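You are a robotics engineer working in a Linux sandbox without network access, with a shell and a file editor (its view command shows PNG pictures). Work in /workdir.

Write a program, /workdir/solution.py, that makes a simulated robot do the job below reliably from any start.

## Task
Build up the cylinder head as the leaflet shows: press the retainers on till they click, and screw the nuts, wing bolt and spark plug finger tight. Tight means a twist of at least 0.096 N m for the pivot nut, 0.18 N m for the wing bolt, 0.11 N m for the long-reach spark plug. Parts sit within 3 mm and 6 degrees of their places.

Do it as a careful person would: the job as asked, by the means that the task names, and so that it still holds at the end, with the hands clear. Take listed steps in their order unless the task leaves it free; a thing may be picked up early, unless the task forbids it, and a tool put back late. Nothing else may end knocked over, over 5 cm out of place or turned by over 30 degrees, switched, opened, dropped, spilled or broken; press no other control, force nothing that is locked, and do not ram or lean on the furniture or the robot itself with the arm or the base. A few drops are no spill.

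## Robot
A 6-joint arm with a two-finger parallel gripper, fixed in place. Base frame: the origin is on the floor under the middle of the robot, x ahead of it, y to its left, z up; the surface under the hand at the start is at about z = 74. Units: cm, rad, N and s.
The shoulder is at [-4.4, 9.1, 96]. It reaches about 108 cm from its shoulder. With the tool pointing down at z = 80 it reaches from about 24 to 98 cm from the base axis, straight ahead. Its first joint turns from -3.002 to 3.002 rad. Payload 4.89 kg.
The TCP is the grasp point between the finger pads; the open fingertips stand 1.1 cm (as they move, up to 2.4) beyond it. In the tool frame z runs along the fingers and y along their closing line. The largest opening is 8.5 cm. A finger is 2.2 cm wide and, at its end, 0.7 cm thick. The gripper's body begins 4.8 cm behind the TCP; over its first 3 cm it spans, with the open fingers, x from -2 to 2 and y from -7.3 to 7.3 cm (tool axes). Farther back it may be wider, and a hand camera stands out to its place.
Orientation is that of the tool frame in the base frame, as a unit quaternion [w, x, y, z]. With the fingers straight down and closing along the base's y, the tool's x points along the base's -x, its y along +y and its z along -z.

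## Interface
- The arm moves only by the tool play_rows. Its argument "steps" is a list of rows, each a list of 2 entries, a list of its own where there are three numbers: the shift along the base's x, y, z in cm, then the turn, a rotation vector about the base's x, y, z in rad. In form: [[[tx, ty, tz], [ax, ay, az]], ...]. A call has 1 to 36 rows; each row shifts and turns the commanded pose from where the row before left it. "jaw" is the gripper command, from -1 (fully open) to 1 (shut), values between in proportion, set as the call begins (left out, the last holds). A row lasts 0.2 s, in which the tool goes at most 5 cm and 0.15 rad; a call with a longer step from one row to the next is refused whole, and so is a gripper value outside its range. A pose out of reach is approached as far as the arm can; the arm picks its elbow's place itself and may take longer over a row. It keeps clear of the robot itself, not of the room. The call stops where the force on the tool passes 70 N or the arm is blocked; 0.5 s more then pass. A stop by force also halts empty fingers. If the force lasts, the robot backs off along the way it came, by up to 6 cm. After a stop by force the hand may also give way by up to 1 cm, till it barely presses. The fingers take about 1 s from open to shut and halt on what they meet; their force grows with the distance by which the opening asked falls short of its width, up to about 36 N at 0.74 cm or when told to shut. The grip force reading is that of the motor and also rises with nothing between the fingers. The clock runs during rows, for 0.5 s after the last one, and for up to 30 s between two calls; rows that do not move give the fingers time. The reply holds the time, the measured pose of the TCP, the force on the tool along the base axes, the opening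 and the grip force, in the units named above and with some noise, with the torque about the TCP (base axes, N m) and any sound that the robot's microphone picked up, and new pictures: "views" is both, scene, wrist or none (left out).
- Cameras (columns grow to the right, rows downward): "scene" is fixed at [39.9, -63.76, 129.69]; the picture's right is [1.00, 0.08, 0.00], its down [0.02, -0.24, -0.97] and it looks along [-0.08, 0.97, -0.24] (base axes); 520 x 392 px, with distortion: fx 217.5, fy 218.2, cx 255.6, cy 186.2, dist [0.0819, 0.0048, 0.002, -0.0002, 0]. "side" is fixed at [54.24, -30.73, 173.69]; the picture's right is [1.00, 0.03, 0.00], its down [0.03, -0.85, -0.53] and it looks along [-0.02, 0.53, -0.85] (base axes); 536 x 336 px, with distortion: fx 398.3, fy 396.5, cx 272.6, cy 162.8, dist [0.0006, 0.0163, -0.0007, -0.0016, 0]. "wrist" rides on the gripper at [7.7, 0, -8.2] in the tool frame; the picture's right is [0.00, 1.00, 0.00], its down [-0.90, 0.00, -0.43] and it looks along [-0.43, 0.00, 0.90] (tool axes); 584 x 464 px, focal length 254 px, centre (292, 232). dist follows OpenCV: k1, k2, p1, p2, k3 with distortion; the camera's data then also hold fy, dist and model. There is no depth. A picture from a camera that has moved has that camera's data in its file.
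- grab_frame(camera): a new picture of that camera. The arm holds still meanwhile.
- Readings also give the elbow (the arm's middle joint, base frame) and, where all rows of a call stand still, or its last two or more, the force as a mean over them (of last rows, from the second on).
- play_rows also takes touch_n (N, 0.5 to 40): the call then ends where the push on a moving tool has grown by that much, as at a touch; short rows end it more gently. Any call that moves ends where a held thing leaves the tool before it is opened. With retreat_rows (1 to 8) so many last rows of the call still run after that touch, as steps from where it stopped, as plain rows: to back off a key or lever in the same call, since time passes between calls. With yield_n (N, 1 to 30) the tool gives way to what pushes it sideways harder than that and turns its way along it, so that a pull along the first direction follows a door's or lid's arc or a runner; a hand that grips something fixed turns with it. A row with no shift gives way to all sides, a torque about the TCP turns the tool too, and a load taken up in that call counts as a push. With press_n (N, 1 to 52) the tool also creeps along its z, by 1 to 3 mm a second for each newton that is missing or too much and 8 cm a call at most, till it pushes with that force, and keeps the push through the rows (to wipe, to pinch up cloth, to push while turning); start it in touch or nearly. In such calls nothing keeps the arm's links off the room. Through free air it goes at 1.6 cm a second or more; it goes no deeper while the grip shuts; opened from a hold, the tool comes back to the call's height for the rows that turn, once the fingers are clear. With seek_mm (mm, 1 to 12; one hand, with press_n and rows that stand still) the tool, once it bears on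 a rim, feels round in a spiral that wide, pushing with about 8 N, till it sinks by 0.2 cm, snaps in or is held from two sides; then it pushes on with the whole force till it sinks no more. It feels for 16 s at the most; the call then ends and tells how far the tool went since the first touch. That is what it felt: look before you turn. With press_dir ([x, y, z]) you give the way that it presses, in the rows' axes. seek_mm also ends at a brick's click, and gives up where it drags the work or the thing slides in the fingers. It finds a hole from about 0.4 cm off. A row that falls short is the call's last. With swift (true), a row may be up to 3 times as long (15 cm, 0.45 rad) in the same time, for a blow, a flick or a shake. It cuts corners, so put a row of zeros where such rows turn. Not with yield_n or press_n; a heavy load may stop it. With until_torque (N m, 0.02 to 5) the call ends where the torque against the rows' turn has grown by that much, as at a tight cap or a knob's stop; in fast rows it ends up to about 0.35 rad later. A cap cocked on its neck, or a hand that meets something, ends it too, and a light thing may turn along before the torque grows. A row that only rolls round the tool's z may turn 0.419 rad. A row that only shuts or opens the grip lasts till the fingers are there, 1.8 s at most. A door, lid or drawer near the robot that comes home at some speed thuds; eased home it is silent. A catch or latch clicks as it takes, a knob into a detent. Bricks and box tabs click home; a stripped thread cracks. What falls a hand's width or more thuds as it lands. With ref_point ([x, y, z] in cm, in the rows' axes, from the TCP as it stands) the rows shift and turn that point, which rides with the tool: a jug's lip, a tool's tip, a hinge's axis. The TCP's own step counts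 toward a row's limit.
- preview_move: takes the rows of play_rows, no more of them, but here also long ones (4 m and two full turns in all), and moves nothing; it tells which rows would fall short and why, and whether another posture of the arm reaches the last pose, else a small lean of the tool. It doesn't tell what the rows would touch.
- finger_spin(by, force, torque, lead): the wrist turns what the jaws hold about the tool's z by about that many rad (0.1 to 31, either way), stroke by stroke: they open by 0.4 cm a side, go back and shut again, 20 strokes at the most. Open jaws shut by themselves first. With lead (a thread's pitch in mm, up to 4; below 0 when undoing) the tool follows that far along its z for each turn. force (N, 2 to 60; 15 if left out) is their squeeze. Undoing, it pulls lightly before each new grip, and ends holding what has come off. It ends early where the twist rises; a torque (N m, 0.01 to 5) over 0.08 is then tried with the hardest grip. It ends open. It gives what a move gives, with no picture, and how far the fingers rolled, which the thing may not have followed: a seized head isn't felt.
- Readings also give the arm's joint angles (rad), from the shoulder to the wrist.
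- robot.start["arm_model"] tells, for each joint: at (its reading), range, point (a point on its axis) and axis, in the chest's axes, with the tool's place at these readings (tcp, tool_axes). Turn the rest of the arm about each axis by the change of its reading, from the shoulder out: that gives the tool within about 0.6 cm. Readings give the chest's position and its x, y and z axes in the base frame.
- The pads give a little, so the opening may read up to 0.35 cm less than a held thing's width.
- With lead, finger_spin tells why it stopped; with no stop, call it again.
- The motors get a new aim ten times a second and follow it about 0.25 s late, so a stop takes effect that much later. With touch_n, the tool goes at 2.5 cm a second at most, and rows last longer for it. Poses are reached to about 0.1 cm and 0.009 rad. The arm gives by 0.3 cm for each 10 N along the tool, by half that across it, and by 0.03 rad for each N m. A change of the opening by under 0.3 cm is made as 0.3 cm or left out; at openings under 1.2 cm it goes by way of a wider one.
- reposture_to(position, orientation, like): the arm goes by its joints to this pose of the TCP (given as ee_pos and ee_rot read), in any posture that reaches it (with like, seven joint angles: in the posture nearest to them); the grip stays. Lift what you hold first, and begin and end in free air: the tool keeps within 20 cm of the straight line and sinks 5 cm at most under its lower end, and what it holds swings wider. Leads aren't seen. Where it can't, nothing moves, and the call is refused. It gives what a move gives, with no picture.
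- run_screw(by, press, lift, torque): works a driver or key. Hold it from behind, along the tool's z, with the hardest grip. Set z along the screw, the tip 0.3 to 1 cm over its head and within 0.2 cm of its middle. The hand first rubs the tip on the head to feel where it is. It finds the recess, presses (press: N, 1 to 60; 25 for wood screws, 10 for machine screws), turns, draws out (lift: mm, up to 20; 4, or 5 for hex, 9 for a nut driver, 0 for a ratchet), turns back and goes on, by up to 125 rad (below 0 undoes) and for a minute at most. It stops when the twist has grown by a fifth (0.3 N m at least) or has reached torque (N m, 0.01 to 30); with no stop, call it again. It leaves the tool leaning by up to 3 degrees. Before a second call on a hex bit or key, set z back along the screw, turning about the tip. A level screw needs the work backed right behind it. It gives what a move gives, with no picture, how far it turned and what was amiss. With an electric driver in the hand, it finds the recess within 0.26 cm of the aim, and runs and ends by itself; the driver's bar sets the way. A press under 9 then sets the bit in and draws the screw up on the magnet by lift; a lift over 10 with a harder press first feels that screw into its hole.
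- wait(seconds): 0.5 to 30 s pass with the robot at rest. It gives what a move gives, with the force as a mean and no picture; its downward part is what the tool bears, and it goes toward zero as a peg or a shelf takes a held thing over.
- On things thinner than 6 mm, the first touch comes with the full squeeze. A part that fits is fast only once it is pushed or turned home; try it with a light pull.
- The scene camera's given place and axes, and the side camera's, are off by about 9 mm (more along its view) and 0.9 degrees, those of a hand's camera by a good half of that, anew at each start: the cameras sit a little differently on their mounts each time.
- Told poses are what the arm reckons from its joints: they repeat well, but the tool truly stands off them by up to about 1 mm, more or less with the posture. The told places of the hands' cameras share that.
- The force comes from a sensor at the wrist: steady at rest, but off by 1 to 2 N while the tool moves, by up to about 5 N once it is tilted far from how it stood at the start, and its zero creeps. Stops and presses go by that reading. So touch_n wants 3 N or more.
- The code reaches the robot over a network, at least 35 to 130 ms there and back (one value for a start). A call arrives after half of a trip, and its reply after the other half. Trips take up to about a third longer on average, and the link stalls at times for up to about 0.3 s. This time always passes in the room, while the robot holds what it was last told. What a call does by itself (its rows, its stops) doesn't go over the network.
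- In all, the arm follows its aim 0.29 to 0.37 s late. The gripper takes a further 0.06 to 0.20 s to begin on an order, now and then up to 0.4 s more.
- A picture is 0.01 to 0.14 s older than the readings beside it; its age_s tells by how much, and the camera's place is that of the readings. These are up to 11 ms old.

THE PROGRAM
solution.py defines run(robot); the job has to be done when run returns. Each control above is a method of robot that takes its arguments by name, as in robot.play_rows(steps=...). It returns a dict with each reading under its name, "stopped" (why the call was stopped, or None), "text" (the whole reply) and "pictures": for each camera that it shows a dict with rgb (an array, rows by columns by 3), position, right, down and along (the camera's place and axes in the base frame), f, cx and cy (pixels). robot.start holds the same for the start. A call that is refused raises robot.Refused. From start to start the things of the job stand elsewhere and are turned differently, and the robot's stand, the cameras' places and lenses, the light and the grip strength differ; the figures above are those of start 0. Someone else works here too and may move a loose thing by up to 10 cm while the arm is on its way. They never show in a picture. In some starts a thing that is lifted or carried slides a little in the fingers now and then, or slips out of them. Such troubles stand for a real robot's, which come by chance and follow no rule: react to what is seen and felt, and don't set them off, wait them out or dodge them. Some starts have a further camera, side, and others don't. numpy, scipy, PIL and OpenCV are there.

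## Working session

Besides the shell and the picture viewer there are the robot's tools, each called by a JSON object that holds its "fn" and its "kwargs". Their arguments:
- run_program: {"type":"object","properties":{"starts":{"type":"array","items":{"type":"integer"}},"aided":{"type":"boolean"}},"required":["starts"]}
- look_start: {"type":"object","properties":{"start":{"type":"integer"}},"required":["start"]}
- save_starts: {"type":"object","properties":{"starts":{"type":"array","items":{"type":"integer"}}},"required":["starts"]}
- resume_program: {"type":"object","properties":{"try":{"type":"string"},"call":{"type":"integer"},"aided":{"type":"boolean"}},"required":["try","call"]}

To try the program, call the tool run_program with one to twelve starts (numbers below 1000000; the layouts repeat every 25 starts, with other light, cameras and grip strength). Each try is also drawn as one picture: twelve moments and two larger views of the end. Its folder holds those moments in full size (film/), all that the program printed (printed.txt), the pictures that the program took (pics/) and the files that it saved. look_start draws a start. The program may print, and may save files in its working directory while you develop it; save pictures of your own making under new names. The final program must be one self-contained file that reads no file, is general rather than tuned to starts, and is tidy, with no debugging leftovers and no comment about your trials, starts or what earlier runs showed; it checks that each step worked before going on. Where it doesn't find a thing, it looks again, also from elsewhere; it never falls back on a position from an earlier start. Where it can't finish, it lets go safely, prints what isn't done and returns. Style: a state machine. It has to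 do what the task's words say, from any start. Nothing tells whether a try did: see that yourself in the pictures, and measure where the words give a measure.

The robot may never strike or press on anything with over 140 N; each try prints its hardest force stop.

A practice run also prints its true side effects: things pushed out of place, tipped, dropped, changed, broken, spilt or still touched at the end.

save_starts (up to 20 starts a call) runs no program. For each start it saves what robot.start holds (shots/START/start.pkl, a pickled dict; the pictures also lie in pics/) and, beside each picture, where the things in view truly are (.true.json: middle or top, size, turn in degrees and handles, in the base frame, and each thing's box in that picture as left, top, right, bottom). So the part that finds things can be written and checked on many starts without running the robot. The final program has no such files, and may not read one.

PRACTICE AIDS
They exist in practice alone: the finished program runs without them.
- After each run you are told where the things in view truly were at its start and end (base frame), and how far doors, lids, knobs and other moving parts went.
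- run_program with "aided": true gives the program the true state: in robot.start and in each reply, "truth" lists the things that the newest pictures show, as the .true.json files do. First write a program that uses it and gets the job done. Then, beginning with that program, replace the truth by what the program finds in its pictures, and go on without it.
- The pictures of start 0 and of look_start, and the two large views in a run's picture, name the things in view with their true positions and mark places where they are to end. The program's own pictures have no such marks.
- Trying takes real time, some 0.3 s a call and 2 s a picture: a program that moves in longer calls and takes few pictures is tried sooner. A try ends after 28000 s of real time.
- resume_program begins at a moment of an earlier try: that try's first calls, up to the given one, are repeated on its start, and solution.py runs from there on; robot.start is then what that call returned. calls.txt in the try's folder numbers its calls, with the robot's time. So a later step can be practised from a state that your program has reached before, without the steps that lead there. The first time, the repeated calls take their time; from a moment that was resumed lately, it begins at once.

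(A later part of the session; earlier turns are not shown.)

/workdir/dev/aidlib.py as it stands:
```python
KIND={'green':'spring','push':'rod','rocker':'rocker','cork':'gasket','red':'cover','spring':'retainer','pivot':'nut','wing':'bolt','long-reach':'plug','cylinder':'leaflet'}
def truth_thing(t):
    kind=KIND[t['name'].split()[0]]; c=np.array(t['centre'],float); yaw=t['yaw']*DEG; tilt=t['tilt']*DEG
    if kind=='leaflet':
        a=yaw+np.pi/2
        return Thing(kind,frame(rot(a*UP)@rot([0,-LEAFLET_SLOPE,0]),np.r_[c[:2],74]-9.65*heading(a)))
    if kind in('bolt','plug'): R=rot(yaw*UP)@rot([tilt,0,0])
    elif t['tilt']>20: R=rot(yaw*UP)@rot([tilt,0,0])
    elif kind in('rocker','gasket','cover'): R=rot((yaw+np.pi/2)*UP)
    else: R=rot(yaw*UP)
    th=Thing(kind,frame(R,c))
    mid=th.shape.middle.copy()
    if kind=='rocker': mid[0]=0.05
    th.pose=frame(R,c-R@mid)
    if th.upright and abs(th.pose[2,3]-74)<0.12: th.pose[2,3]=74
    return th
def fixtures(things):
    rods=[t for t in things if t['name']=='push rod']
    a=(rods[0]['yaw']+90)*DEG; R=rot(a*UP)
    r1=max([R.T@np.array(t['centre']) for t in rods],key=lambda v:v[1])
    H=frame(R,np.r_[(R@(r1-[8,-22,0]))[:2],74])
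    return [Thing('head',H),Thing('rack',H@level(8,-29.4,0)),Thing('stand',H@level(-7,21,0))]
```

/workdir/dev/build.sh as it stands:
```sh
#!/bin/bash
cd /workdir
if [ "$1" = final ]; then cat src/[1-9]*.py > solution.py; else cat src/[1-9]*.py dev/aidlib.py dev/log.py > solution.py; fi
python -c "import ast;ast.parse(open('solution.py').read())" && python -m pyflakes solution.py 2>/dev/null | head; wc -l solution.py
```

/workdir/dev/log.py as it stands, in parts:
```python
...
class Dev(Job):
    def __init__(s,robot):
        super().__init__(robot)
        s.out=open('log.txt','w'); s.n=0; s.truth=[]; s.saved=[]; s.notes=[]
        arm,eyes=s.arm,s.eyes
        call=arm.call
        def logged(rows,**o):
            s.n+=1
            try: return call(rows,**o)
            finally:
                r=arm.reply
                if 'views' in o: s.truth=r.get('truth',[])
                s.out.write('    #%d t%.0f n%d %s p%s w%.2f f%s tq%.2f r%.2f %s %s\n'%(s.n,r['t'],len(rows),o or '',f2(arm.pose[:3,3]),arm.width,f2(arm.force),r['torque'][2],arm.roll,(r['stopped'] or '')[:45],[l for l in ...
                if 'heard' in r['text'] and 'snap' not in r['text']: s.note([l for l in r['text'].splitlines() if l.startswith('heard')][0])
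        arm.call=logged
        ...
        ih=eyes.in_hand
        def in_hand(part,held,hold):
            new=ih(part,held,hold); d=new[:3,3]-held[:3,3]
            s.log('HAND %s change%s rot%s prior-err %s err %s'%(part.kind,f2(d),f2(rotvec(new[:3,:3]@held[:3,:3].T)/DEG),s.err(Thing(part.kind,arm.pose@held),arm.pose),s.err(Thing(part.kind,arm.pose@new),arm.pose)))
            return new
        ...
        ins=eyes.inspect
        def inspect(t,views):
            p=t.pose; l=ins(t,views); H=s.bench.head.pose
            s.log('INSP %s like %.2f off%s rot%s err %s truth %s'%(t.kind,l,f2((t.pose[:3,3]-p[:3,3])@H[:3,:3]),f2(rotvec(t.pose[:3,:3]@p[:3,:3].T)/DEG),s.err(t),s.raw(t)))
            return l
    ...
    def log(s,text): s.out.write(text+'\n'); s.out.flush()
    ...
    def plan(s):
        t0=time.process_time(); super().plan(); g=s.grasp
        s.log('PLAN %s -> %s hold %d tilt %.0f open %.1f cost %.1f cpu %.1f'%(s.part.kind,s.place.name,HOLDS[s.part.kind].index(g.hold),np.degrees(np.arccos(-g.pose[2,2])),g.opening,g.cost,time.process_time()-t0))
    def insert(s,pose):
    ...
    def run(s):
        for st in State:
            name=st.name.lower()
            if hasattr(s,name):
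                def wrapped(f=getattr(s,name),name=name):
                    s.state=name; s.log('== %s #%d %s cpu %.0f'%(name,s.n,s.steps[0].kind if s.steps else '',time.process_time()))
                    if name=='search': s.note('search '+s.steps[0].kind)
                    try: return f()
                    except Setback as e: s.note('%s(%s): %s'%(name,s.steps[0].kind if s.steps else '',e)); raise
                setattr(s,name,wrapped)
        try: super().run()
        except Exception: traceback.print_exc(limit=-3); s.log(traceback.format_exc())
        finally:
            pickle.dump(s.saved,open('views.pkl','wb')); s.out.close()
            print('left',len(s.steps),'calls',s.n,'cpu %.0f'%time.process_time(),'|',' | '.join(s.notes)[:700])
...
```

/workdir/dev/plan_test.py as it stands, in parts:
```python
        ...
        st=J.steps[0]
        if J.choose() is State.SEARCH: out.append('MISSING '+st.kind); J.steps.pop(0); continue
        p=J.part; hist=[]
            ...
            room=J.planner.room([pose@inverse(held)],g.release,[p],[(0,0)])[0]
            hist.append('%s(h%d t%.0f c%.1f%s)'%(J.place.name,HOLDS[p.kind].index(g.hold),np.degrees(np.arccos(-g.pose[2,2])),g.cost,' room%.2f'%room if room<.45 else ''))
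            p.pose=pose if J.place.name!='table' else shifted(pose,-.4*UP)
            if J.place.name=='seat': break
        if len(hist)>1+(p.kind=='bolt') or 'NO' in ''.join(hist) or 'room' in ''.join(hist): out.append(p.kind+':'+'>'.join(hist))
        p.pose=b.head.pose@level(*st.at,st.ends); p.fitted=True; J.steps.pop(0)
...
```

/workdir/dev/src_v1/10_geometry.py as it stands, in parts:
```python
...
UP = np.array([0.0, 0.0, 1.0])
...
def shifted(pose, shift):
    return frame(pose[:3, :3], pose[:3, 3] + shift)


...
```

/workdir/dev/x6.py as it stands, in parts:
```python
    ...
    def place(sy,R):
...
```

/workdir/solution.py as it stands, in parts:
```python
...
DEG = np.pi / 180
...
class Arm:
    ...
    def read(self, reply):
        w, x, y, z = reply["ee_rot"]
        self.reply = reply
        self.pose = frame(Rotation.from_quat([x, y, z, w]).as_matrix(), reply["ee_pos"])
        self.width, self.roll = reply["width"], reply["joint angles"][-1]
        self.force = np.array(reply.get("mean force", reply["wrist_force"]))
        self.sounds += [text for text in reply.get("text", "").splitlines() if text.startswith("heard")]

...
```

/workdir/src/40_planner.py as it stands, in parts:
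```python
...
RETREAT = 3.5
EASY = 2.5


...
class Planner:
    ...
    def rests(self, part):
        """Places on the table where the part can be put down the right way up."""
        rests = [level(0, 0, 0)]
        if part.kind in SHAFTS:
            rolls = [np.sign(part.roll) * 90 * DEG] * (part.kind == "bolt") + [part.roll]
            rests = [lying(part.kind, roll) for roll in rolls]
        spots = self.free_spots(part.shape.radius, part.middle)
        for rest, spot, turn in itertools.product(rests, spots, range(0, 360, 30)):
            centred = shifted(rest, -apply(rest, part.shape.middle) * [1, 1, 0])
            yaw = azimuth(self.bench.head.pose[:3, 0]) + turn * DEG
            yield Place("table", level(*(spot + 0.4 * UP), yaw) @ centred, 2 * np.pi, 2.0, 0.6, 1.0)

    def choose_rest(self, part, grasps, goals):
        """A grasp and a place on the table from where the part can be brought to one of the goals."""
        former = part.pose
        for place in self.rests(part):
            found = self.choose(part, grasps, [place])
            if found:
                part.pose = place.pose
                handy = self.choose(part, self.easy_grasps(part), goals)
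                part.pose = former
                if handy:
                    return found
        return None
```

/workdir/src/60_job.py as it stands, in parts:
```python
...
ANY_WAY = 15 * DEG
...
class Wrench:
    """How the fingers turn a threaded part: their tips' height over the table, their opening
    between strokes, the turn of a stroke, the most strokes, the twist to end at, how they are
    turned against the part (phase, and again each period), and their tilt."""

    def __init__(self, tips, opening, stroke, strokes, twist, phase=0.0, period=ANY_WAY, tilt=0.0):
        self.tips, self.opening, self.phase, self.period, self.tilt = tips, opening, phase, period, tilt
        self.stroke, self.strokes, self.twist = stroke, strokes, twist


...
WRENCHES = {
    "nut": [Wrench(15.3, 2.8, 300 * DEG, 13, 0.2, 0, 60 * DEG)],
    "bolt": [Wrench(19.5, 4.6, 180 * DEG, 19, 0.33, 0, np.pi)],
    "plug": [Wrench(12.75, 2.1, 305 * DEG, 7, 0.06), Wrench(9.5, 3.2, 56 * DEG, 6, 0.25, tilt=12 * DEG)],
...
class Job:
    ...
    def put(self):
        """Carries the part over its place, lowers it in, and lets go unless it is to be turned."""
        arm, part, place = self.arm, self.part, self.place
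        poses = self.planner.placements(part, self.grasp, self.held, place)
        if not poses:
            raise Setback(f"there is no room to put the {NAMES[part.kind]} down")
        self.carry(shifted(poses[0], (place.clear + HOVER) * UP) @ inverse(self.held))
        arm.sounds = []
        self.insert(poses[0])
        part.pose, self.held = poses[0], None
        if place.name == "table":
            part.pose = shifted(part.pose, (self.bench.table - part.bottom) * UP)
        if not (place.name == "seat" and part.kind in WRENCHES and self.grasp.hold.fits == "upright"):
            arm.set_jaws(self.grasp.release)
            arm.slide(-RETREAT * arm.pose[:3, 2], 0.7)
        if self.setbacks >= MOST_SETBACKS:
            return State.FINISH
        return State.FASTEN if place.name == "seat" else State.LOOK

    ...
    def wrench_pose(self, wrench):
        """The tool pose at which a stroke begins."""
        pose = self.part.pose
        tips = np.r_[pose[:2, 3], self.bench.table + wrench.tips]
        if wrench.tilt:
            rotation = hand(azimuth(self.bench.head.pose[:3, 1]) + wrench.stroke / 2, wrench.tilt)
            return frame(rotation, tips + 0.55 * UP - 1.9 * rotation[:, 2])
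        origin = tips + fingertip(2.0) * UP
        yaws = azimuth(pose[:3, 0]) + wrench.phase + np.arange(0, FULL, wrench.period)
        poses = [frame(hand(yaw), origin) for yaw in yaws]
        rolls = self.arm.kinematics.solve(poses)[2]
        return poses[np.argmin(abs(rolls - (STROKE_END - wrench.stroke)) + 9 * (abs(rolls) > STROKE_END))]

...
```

```bash
cd /workdir; cat dev/x12.py; cat runs/026_start15/printed.txt | cut -c1-160 | head -70
```

```text
def lean(az,lam):
    e=np.array([np.cos(az),np.sin(az),0]); up=np.array([0,0,1.])
    z=-np.cos(lam)*up+np.sin(lam)*e; xx=np.cos(lam)*e+np.sin(lam)*up
    return np.array([xx,np.cross(z,xx),z]).T
def T_(x,name):
    r=x.rows([Z3],views='both')
    return [t for t in r['truth'] if name in t['name']][0]
def run(robot):
    x=X(robot)
    H=np.array([61.05,-9.97,74])
    x.jaw(4.5)
    x.goto(x.p+[0,0,8],v=1.5)
    x.truth('bolt')
    x.goto([50,-40,104],DOWN)
    t=T_(x,'plug'); az=np.radians(t['yaw']+90); lam=np.radians(45)
    e=np.array([np.cos(az),np.sin(az),0])
    C=np.array(t['centre']); C[2]=75.05
    ax=e
    tip=C+4.05*ax
    R=lean(az,lam)
    corner=C-2.0*e; corner[2]=74.15
    P=corner+1.1*R[:,0]-2.44*R[:,2]
    x.goto([P[0],P[1],96],R,jaw=1-2*3/8.5,views='wrist')
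    x.goto(P+[0,0,4],R,views='wrist')
    x.goto(P,R,v=0.5,touch_n=4)
    x.jaw(0,views='both')
    tip_t=x.R.T@(tip-x.p); ax_t=x.R.T@ax
    x.goto(P+[0,0,3],R,v=1)
    x.goto(P+[0,0,16],R,views='both')
    x.truth('plug')
    R2=lean(np.pi,-(np.pi/2-lam))
    hole=H+[8,-36.6,3]
    x.goto(hole+[0,0,10]-R2@tip_t,R2,views='both')
    x.truth('plug')
    x.goto(hole+[0,0,0.6]-R2@tip_t,R2,v=1.5,touch_n=4,views='wrist')
    x.truth('plug')
    x.down(3.8,0.12,touch_n=4,views='wrist')
    x.truth('plug')
    x.jaw(3)
    x.truth('plug')
    x.goto(x.p-6*x.R[:,2],v=1,views='wrist')
    x.goto([66,-46,98],DOWN)
    t=T_(x,'plug'); print('TRUTH',t)
    R=Rz(np.pi/2)@DOWN
    P=np.array([69.05,-46.57,t['centre'][2]+1.5+2.44])
    x.goto(P+[0,0,5],R,views='wrist')
    x.goto(P,R,v=0.5,touch_n=4,views='wrist')
    x.jaw(0,views='wrist')
    x.truth('plug')
    x.goto(P+[0,0,3],R,v=0.5)
    x.goto([P[0],P[1],98],R,views='wrist')
    x.goto([H[0],H[1]-8.95,98],R,views='wrist')
    x.truth('plug')
    x.goto([H[0],H[1]-8.95,74+9+4.05+1.5+2.44],R,v=1,views='wrist',touch_n=4)
    x.down(2.5,0.08,touch_n=4,views='wrist')
    x.truth('plug')
jaw 3.20 t: 601.3 | ee_pos: [61.01, -18.94, 89.58] | wrist_force: [0.2, 0.5, 0.4] | mean force: [0.25, 0.32, 0.4] | torque: [-0.08, 0.06, 0.02] | width: 3.24 | 
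 t: 603.6 | ee_pos: [61.0, -18.92, 97.51] | wrist_force: [0.5, 0.1, -0.4] | mean force: [0.31, 0.2, -0.12] | torque: [-0.03, 0.09, 0.0] | width: 3.24 | gripper_
 t: 606.0 | ee_pos: [61.01, -18.92, 97.5] | wrist_force: [0.6, 0.2, 0.2] | torque: [-0.04, 0.11, -0.01] | width: 3.24 | gripper_force: 0.0 | STOP None
 t: 608.3 | ee_pos: [61.18, -19.39, 91.95] | wrist_force: [0.7, 0.1, 0.1] | mean force: [0.66, 0.09, -0.02] | torque: [-0.02, 0.11, 0.03] | width: 3.24 | grippe
 t: 612.0 | ee_pos: [61.19, -19.23, 85.94] | wrist_force: [0.2, 0.0, 0.3] | mean force: [0.39, 0.09, 0.04] | torque: [0.0, 0.03, 0.01] | width: 3.24 | gripper_f
 t: 612.9 | ee_pos: [61.19, -19.22, 85.94] | wrist_force: [0.3, 0.3, 0.1] | mean force: [0.28, 0.12, 0.15] | torque: [-0.04, 0.06, 0.01] | width: 3.24 | gripper
TRUTH long-reach spark plug [61.0, -19.0, 84.7] 106.0 0
open [-0.04, 0.06, 0.01]
jaw 0.00 t: 615.2 | ee_pos: [61.14, -19.26, 85.95] | wrist_force: [-1.4, -1.0, 0.1] | mean force: [-0.92, -0.59, 0.15] | torque: [-0.07, 0.15, -0.01] | width: 2
26 [-0.1, 0.21, 0.01] 2.23 None False [1.2, -0.1, 0.0]
24 [-0.04, 0.16, -0.03] 2.2 None False [0.9, -0.1, -0.1]
22 [-0.09, 0.13, -0.06] 2.16 None False [0.7, 0.0, 0.2]
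20 [-0.06, 0.13, 0.11] 2.09 None False [0.7, 0.2, 0.7]
18 [-0.05, 0.15, 0.12] 2.09 None False [0.7, 0.0, 0.4]
16 [-0.09, 0.08, 0.13] 2.09 None False [0.2, 0.2, 0.3]
14 [-0.03, 0.07, 0.13] 2.09 None False [0.2, 0.0, 0.1]
12 [-0.07, 0.13, 0.16] 2.09 None False [0.5, 0.4, 0.2]
10 [-0.02, 0.11, 0.19] 2.09 None False [0.5, 0.1, 0.2]
8 [0.0, 0.1, 0.19] 2.09 None False [0.7, -0.2, 0.5]
6 [-0.08, 0.15, 0.21] 2.09 None False [1.1, 0.2, 1.0]
4 [-0.05, 0.15, 0.18] 2.05 None False [0.7, 0.2, 0.7]
2 [-0.07, 0.16, 0.21] 2.05 None False [0.6, 0.4, 0.5]
0 [-0.09, 0.17, 0.28] 2.05 None False [1.1, 0.6, 0.0]
-2 [-0.07, 0.08, 0.44] 2.09 None False [0.7, 0.9, 0.6]
 t: 635.3 | ee_pos: [61.0, -19.31, 85.94] | wrist_force: [0.9, 1.4, 0.7] | mean force: [0.81, 1.12, 0.61] | torque: [-0.12, 0.11, 0.5] | width: 2.09 | gripper_f
TRUTH long-reach spark plug [61.0, -19.0, 84.6] 90.0 0
jaw 3.20 t: 637.4 | ee_pos: [60.99, -19.31, 85.94] | wrist_force: [0.9, 0.3, 0.6] | mean force: [1.07, 0.28, 0.56] | torque: [-0.05, 0.14, 0.04] | width: 3.17 |
 t: 638.3 | ee_pos: [60.99, -19.31, 85.94] | wrist_force: [1.2, 0.1, 0.5] | mean force: [1.1, 0.09, 0.5] | torque: [-0.02, 0.18, 0.04] | width: 3.17 | gripper_f
TRUTH long-reach spark plug [61.0, -19.0, 84.6] 90.0 0
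```

```bash
cd /workdir; python - <<'E'
def sub(path,old,new,count=1):
    s=open(path).read(); assert old in s,(path,old); open(path,'w').write(s.replace(old,new,count))
J='src/60_job.py'
sub(J,'''the twist to end at, how they are
    turned against the part (phase, and again each period), and their tilt."""

    def __init__(self, tips, opening, stroke, strokes, twist, phase=0.0, period=ANY_WAY, tilt=0.0):
        self.tips, self.opening, self.phase, self.period, self.tilt = tips, opening, phase, period, tilt
''','''the twist to end at, the turn after
    which they fit the part again, and their tilt."""

    def __init__(self, tips, opening, stroke, strokes, twist, period=ANY_WAY, tilt=0.0):
        self.tips, self.opening, self.period, self.tilt = tips, opening, period, tilt
''')
sub(J,'0.2, 0, 60 * DEG','0.2, 60 * DEG'); sub(J,'0.33, 0, np.pi','0.33, np.pi'); sub(J,' + wrench.phase','')
sub(J,'wrench.stroke / 2, wrench.tilt)','wrench.stroke / 2, -wrench.tilt)')
L='dev/log.py'
sub(L,'def in_hand(part,held,hold):\n            new=ih(part,held,hold)','def in_hand(part,held,*a):\n            new=ih(part,held,*a)')
sub(L,'''def inspect(t,views):
            p=t.pose; l=ins(t,views)''','''def inspect(t,views,starts):
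            p=starts[0]; l=ins(t,views,starts)''')
sub(L,'''        arm,eyes=s.arm,s.eyes
''','''        arm,eyes=s.arm,s.eyes
        if ONLY: s.steps=[x for x in s.steps if x.kind in ONLY]
''')
sub(L,'''        s.log('PLAN %s''','''        s.log('PLAN %s''')
sub(L,"pickle.dump(s.saved,open('views.pkl','wb')); s.out.close()","""s.log('END '+'; '.join('%s %s y%.0f t%.0f'%(x['name'],x['centre'],x['yaw'],x['tilt']) for x in s.truth)); pickle.dump(s.saved,open('views.pkl','wb')); s.out.close()""")
open('dev/build.sh','w').write('''#!/bin/bash
# build.sh final | build.sh [kind,kind,...]
cd /workdir
if [ "$1" = final ]; then cat src/[1-9]*.py > solution.py; else (cat src/[1-9]*.py dev/aidlib.py; echo "ONLY='$1'.split(',') if '$1' else None"; cat dev/log.py) > solution.py; fi
python -c "import ast;ast.parse(open('solution.py').read())" && python -m pyflakes solution.py 2>/dev/null | head; wc -l solution.py
''')
E
sed -i "s/J.choose() is State.SEARCH/J.choose() is State.SEARCH/; s/if len(hist)>1+(p.kind=='bolt')/if len(hist)>1/" dev/plan_test.py
(python dev/plan_test.py 0 13 > /tmp/p1 2>&1 &  python dev/plan_test.py 13 25 > /tmp/p2 2>&1; wait); cat /tmp/p1 /tmp/p2 | cut -c1-330
```

```text
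0 2.9s ['retainer:seat(h0 t0 c0.0 room0.41)', 'retainer:seat(h0 t0 c0.0 room0.41)', 'rocker:table(h0 t24 c1.6)>seat(h0 t0 c0.0)', 'rocker:table(h0 t12 c0.8)>seat(h0 t0 c0.0)', 'gasket:seat(h1 t0 c0.0 room0.39)', 'bolt:table(h1 t0 c0.2)>seat(h1 t45 c0.0)']
1 4.6s ['retainer:seat(h0 t0 c0.0 room0.41)', 'retainer:table(h0 t12 c0.8)>seat(h0 t0 c0.0 room0.41)', 'rocker:table(h0 t24 c1.6)>seat(h0 t0 c0.0)', 'gasket:seat(h1 t0 c0.0 room0.39)', 'bolt:table(h2 t22 c5.0)>seat(h1 t45 c0.0)']
2 2.0s ['retainer:seat(h0 t0 c0.0 room0.41)', 'retainer:seat(h0 t0 c0.0 room0.41)', 'gasket:seat(h0 t0 c0.0 room0.39)', 'bolt:table(h1 t0 c0.2)>seat(h1 t45 c0.0)']
3 2.6s ['retainer:seat(h0 t0 c0.0 room0.41)', 'retainer:seat(h0 t0 c0.0 room0.41)', 'gasket:seat(h0 t0 c0.0 room0.39)', 'bolt:table(h1 t0 c0.2)>seat(h1 t45 c0.0)', 'plug:table(h4 t17 c3.2)>seat(h1 t45 c0.0)']
4 2.2s ['retainer:seat(h0 t0 c0.0 room0.41)', 'retainer:seat(h0 t0 c0.0 room0.41)', 'gasket:seat(h0 t0 c0.0 room0.39)', 'plug:table(h1 t12 c4.4)>seat(h1 t45 c0.0)']
5 2.2s ['retainer:seat(h0 t0 c0.0 room0.41)', 'retainer:seat(h0 t0 c0.0 room0.41)', 'gasket:seat(h0 t0 c0.0 room0.39)', 'bolt:table(h2 t22 c5.0)>seat(h1 t45 c0.0)']
6 2.0s ['retainer:seat(h0 t0 c0.0 room0.41)', 'retainer:seat(h0 t0 c0.0 room0.41)', 'rocker:table(h0 t12 c0.8)>seat(h0 t0 c0.0)', 'gasket:seat(h1 t0 c0.0 room0.39)']
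7 2.0s ['retainer:seat(h0 t0 c0.0 room0.41)', 'retainer:seat(h0 t0 c0.0 room0.41)', 'gasket:seat(h0 t0 c0.0 room0.39)']
8 2.0s ['retainer:seat(h0 t0 c0.0 room0.41)', 'retainer:seat(h0 t0 c0.0 room0.41)', 'gasket:seat(h1 t0 c0.0 room0.39)', 'bolt:rack(h2 t38 c0.5)>seat(h0 t0 c0.0)']
9 3.2s ['retainer:seat(h0 t0 c0.0 room0.41)', 'retainer:seat(h0 t0 c0.0 room0.41)', 'rocker:table(h0 t0 c0.0)>seat(h0 t0 c0.0)', 'gasket:seat(h0 t0 c0.0 room0.39)', 'bolt:table(h4 t0 c0.8)>table(h1 t0 c0.2)>seat(h1 t45 c0.0)', 'plug:table(h1 t0 c0.2)>seat(h1 t45 c0.0)']
10 2.1s ['retainer:seat(h0 t0 c0.0 room0.41)', 'retainer:seat(h0 t0 c0.0 room0.41)', 'gasket:seat(h0 t0 c0.0 room0.39)', 'plug:table(h5 t0 c1.0)>seat(h1 t45 c0.0)']
11 1.9s ['retainer:seat(h0 t0 c0.0 room0.41)', 'retainer:seat(h0 t0 c0.0 room0.41)', 'gasket:seat(h1 t0 c0.0 room0.39)']
12 1.9s ['retainer:seat(h0 t0 c0.0 room0.41)', 'retainer:seat(h0 t0 c0.0 room0.41)', 'rocker:table(h3 t0 c0.8)>seat(h0 t0 c0.0)', 'nut:table(h3 t0 c0.9)>seat(h1 t0 c0.0)', 'gasket:seat(h0 t0 c0.0 room0.39)']
13 3.0s ['retainer:seat(h0 t0 c0.0 room0.41)', 'retainer:seat(h0 t0 c0.0 room0.41)', 'gasket:seat(h1 t0 c0.0 room0.39)', 'plug:table(h1 t0 c0.2)>seat(h1 t45 c0.0)']
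14 2.7s ['retainer:seat(h0 t0 c0.0 room0.41)', 'retainer:seat(h0 t0 c0.0 room0.41)', 'rocker:table(h3 t0 c2.5)>seat(h0 t0 c0.0)', 'gasket:seat(h1 t0 c0.0 room0.39)', 'bolt:table(h1 t0 c0.2)>rack(h2 t38 c0.5)>seat(h0 t0 c0.0)']
15 1.9s ['retainer:seat(h0 t0 c0.0 room0.41)', 'retainer:seat(h0 t0 c0.0 room0.41)', 'rocker:table(h0 t24 c1.6)>seat(h0 t0 c0.0)', 'gasket:seat(h0 t0 c0.0 room0.39)']
16 1.8s ['retainer:seat(h0 t0 c0.0 room0.41)', 'retainer:seat(h0 t0 c0.0 room0.41)', 'gasket:seat(h1 t0 c0.0 room0.39)']
17 2.6s ['retainer:seat(h0 t0 c0.0 room0.41)', 'retainer:seat(h0 t0 c0.0 room0.41)', 'rocker:table(h3 t0 c0.9)>seat(h0 t0 c0.0)', 'gasket:seat(h0 t0 c0.0 room0.39)', 'plug:table(h1 t0 c0.2)>seat(h1 t45 c0.0)']
18 2.1s ['retainer:seat(h0 t0 c0.0 room0.41)', 'retainer:table(h0 t12 c0.8)>seat(h0 t0 c0.0 room0.41)', 'gasket:seat(h0 t0 c0.0 room0.39)']
19 2.1s ['spring:table(h0 t12 c0.8)>seat(h0 t0 c0.0)', 'retainer:seat(h0 t0 c0.0 room0.41)', 'retainer:seat(h0 t0 c0.0 room0.41)', 'gasket:seat(h0 t0 c0.0 room0.39)']
20 1.9s ['retainer:seat(h0 t0 c0.0 room0.41)', 'retainer:seat(h0 t0 c0.0 room0.41)', 'gasket:seat(h0 t0 c0.0 room0.39)']
21 2.7s ['retainer:table(h0 t12 c1.0)>seat(h0 t0 c0.0 room0.41)', 'retainer:seat(h0 t0 c0.0 room0.41)', 'nut:table(h0 t12 c0.8)>seat(h1 t0 c0.0)', 'gasket:seat(h0 t0 c0.0 room0.39)', 'bolt:table(h1 t0 c0.2)>seat(h1 t45 c0.0)']
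22 2.3s ['retainer:seat(h0 t0 c0.0 room0.41)', 'retainer:seat(h0 t0 c0.0 room0.41)', 'gasket:seat(h0 t0 c0.0 room0.39)', 'bolt:table(h4 t0 c0.8)>seat(h1 t45 c0.0)']
23 2.1s ['retainer:seat(h0 t0 c0.0 room0.41)', 'retainer:seat(h0 t0 c0.0 room0.41)', 'gasket:seat(h1 t0 c0.0 room0.39)', 'plug:table(h4 t0 c0.8)>seat(h1 t45 c0.0)']
24 1.9s ['retainer:seat(h0 t0 c0.0 room0.41)', 'retainer:seat(h0 t0 c0.0 room0.41)', 'gasket:seat(h0 t0 c0.0 room0.39)', 'bolt:table(h2 t12 c2.0)>seat(h1 t45 c0.0)']
```

```bash
cd /workdir; python - <<'E'
def sub(path,old,new,count=1):
    s=open(path).read(); assert old in s,(path,old); open(path,'w').write(s.replace(old,new,count))
P='src/40_planner.py'
sub(P,'''                part.pose = place.pose
''','''                part.pose = shifted(place.pose, -LET_GO * UP)
''')
sub(P,'spot + 0.4 * UP','spot + LET_GO * UP')
sub(P,'EASY = 2.5\n','LET_GO = 0.4\nEASY = 2.5\n')
sub('src/60_job.py','''part.pose = shifted(part.pose, (self.bench.table - part.bottom) * UP)''','''part.pose = shifted(part.pose, -LET_GO * UP)''')
E
sed -i 's/room<.45/room<.35/' dev/plan_test.py; dev/build.sh gasket,cover,bolt,plug
```

```text
1951 solution.py
```

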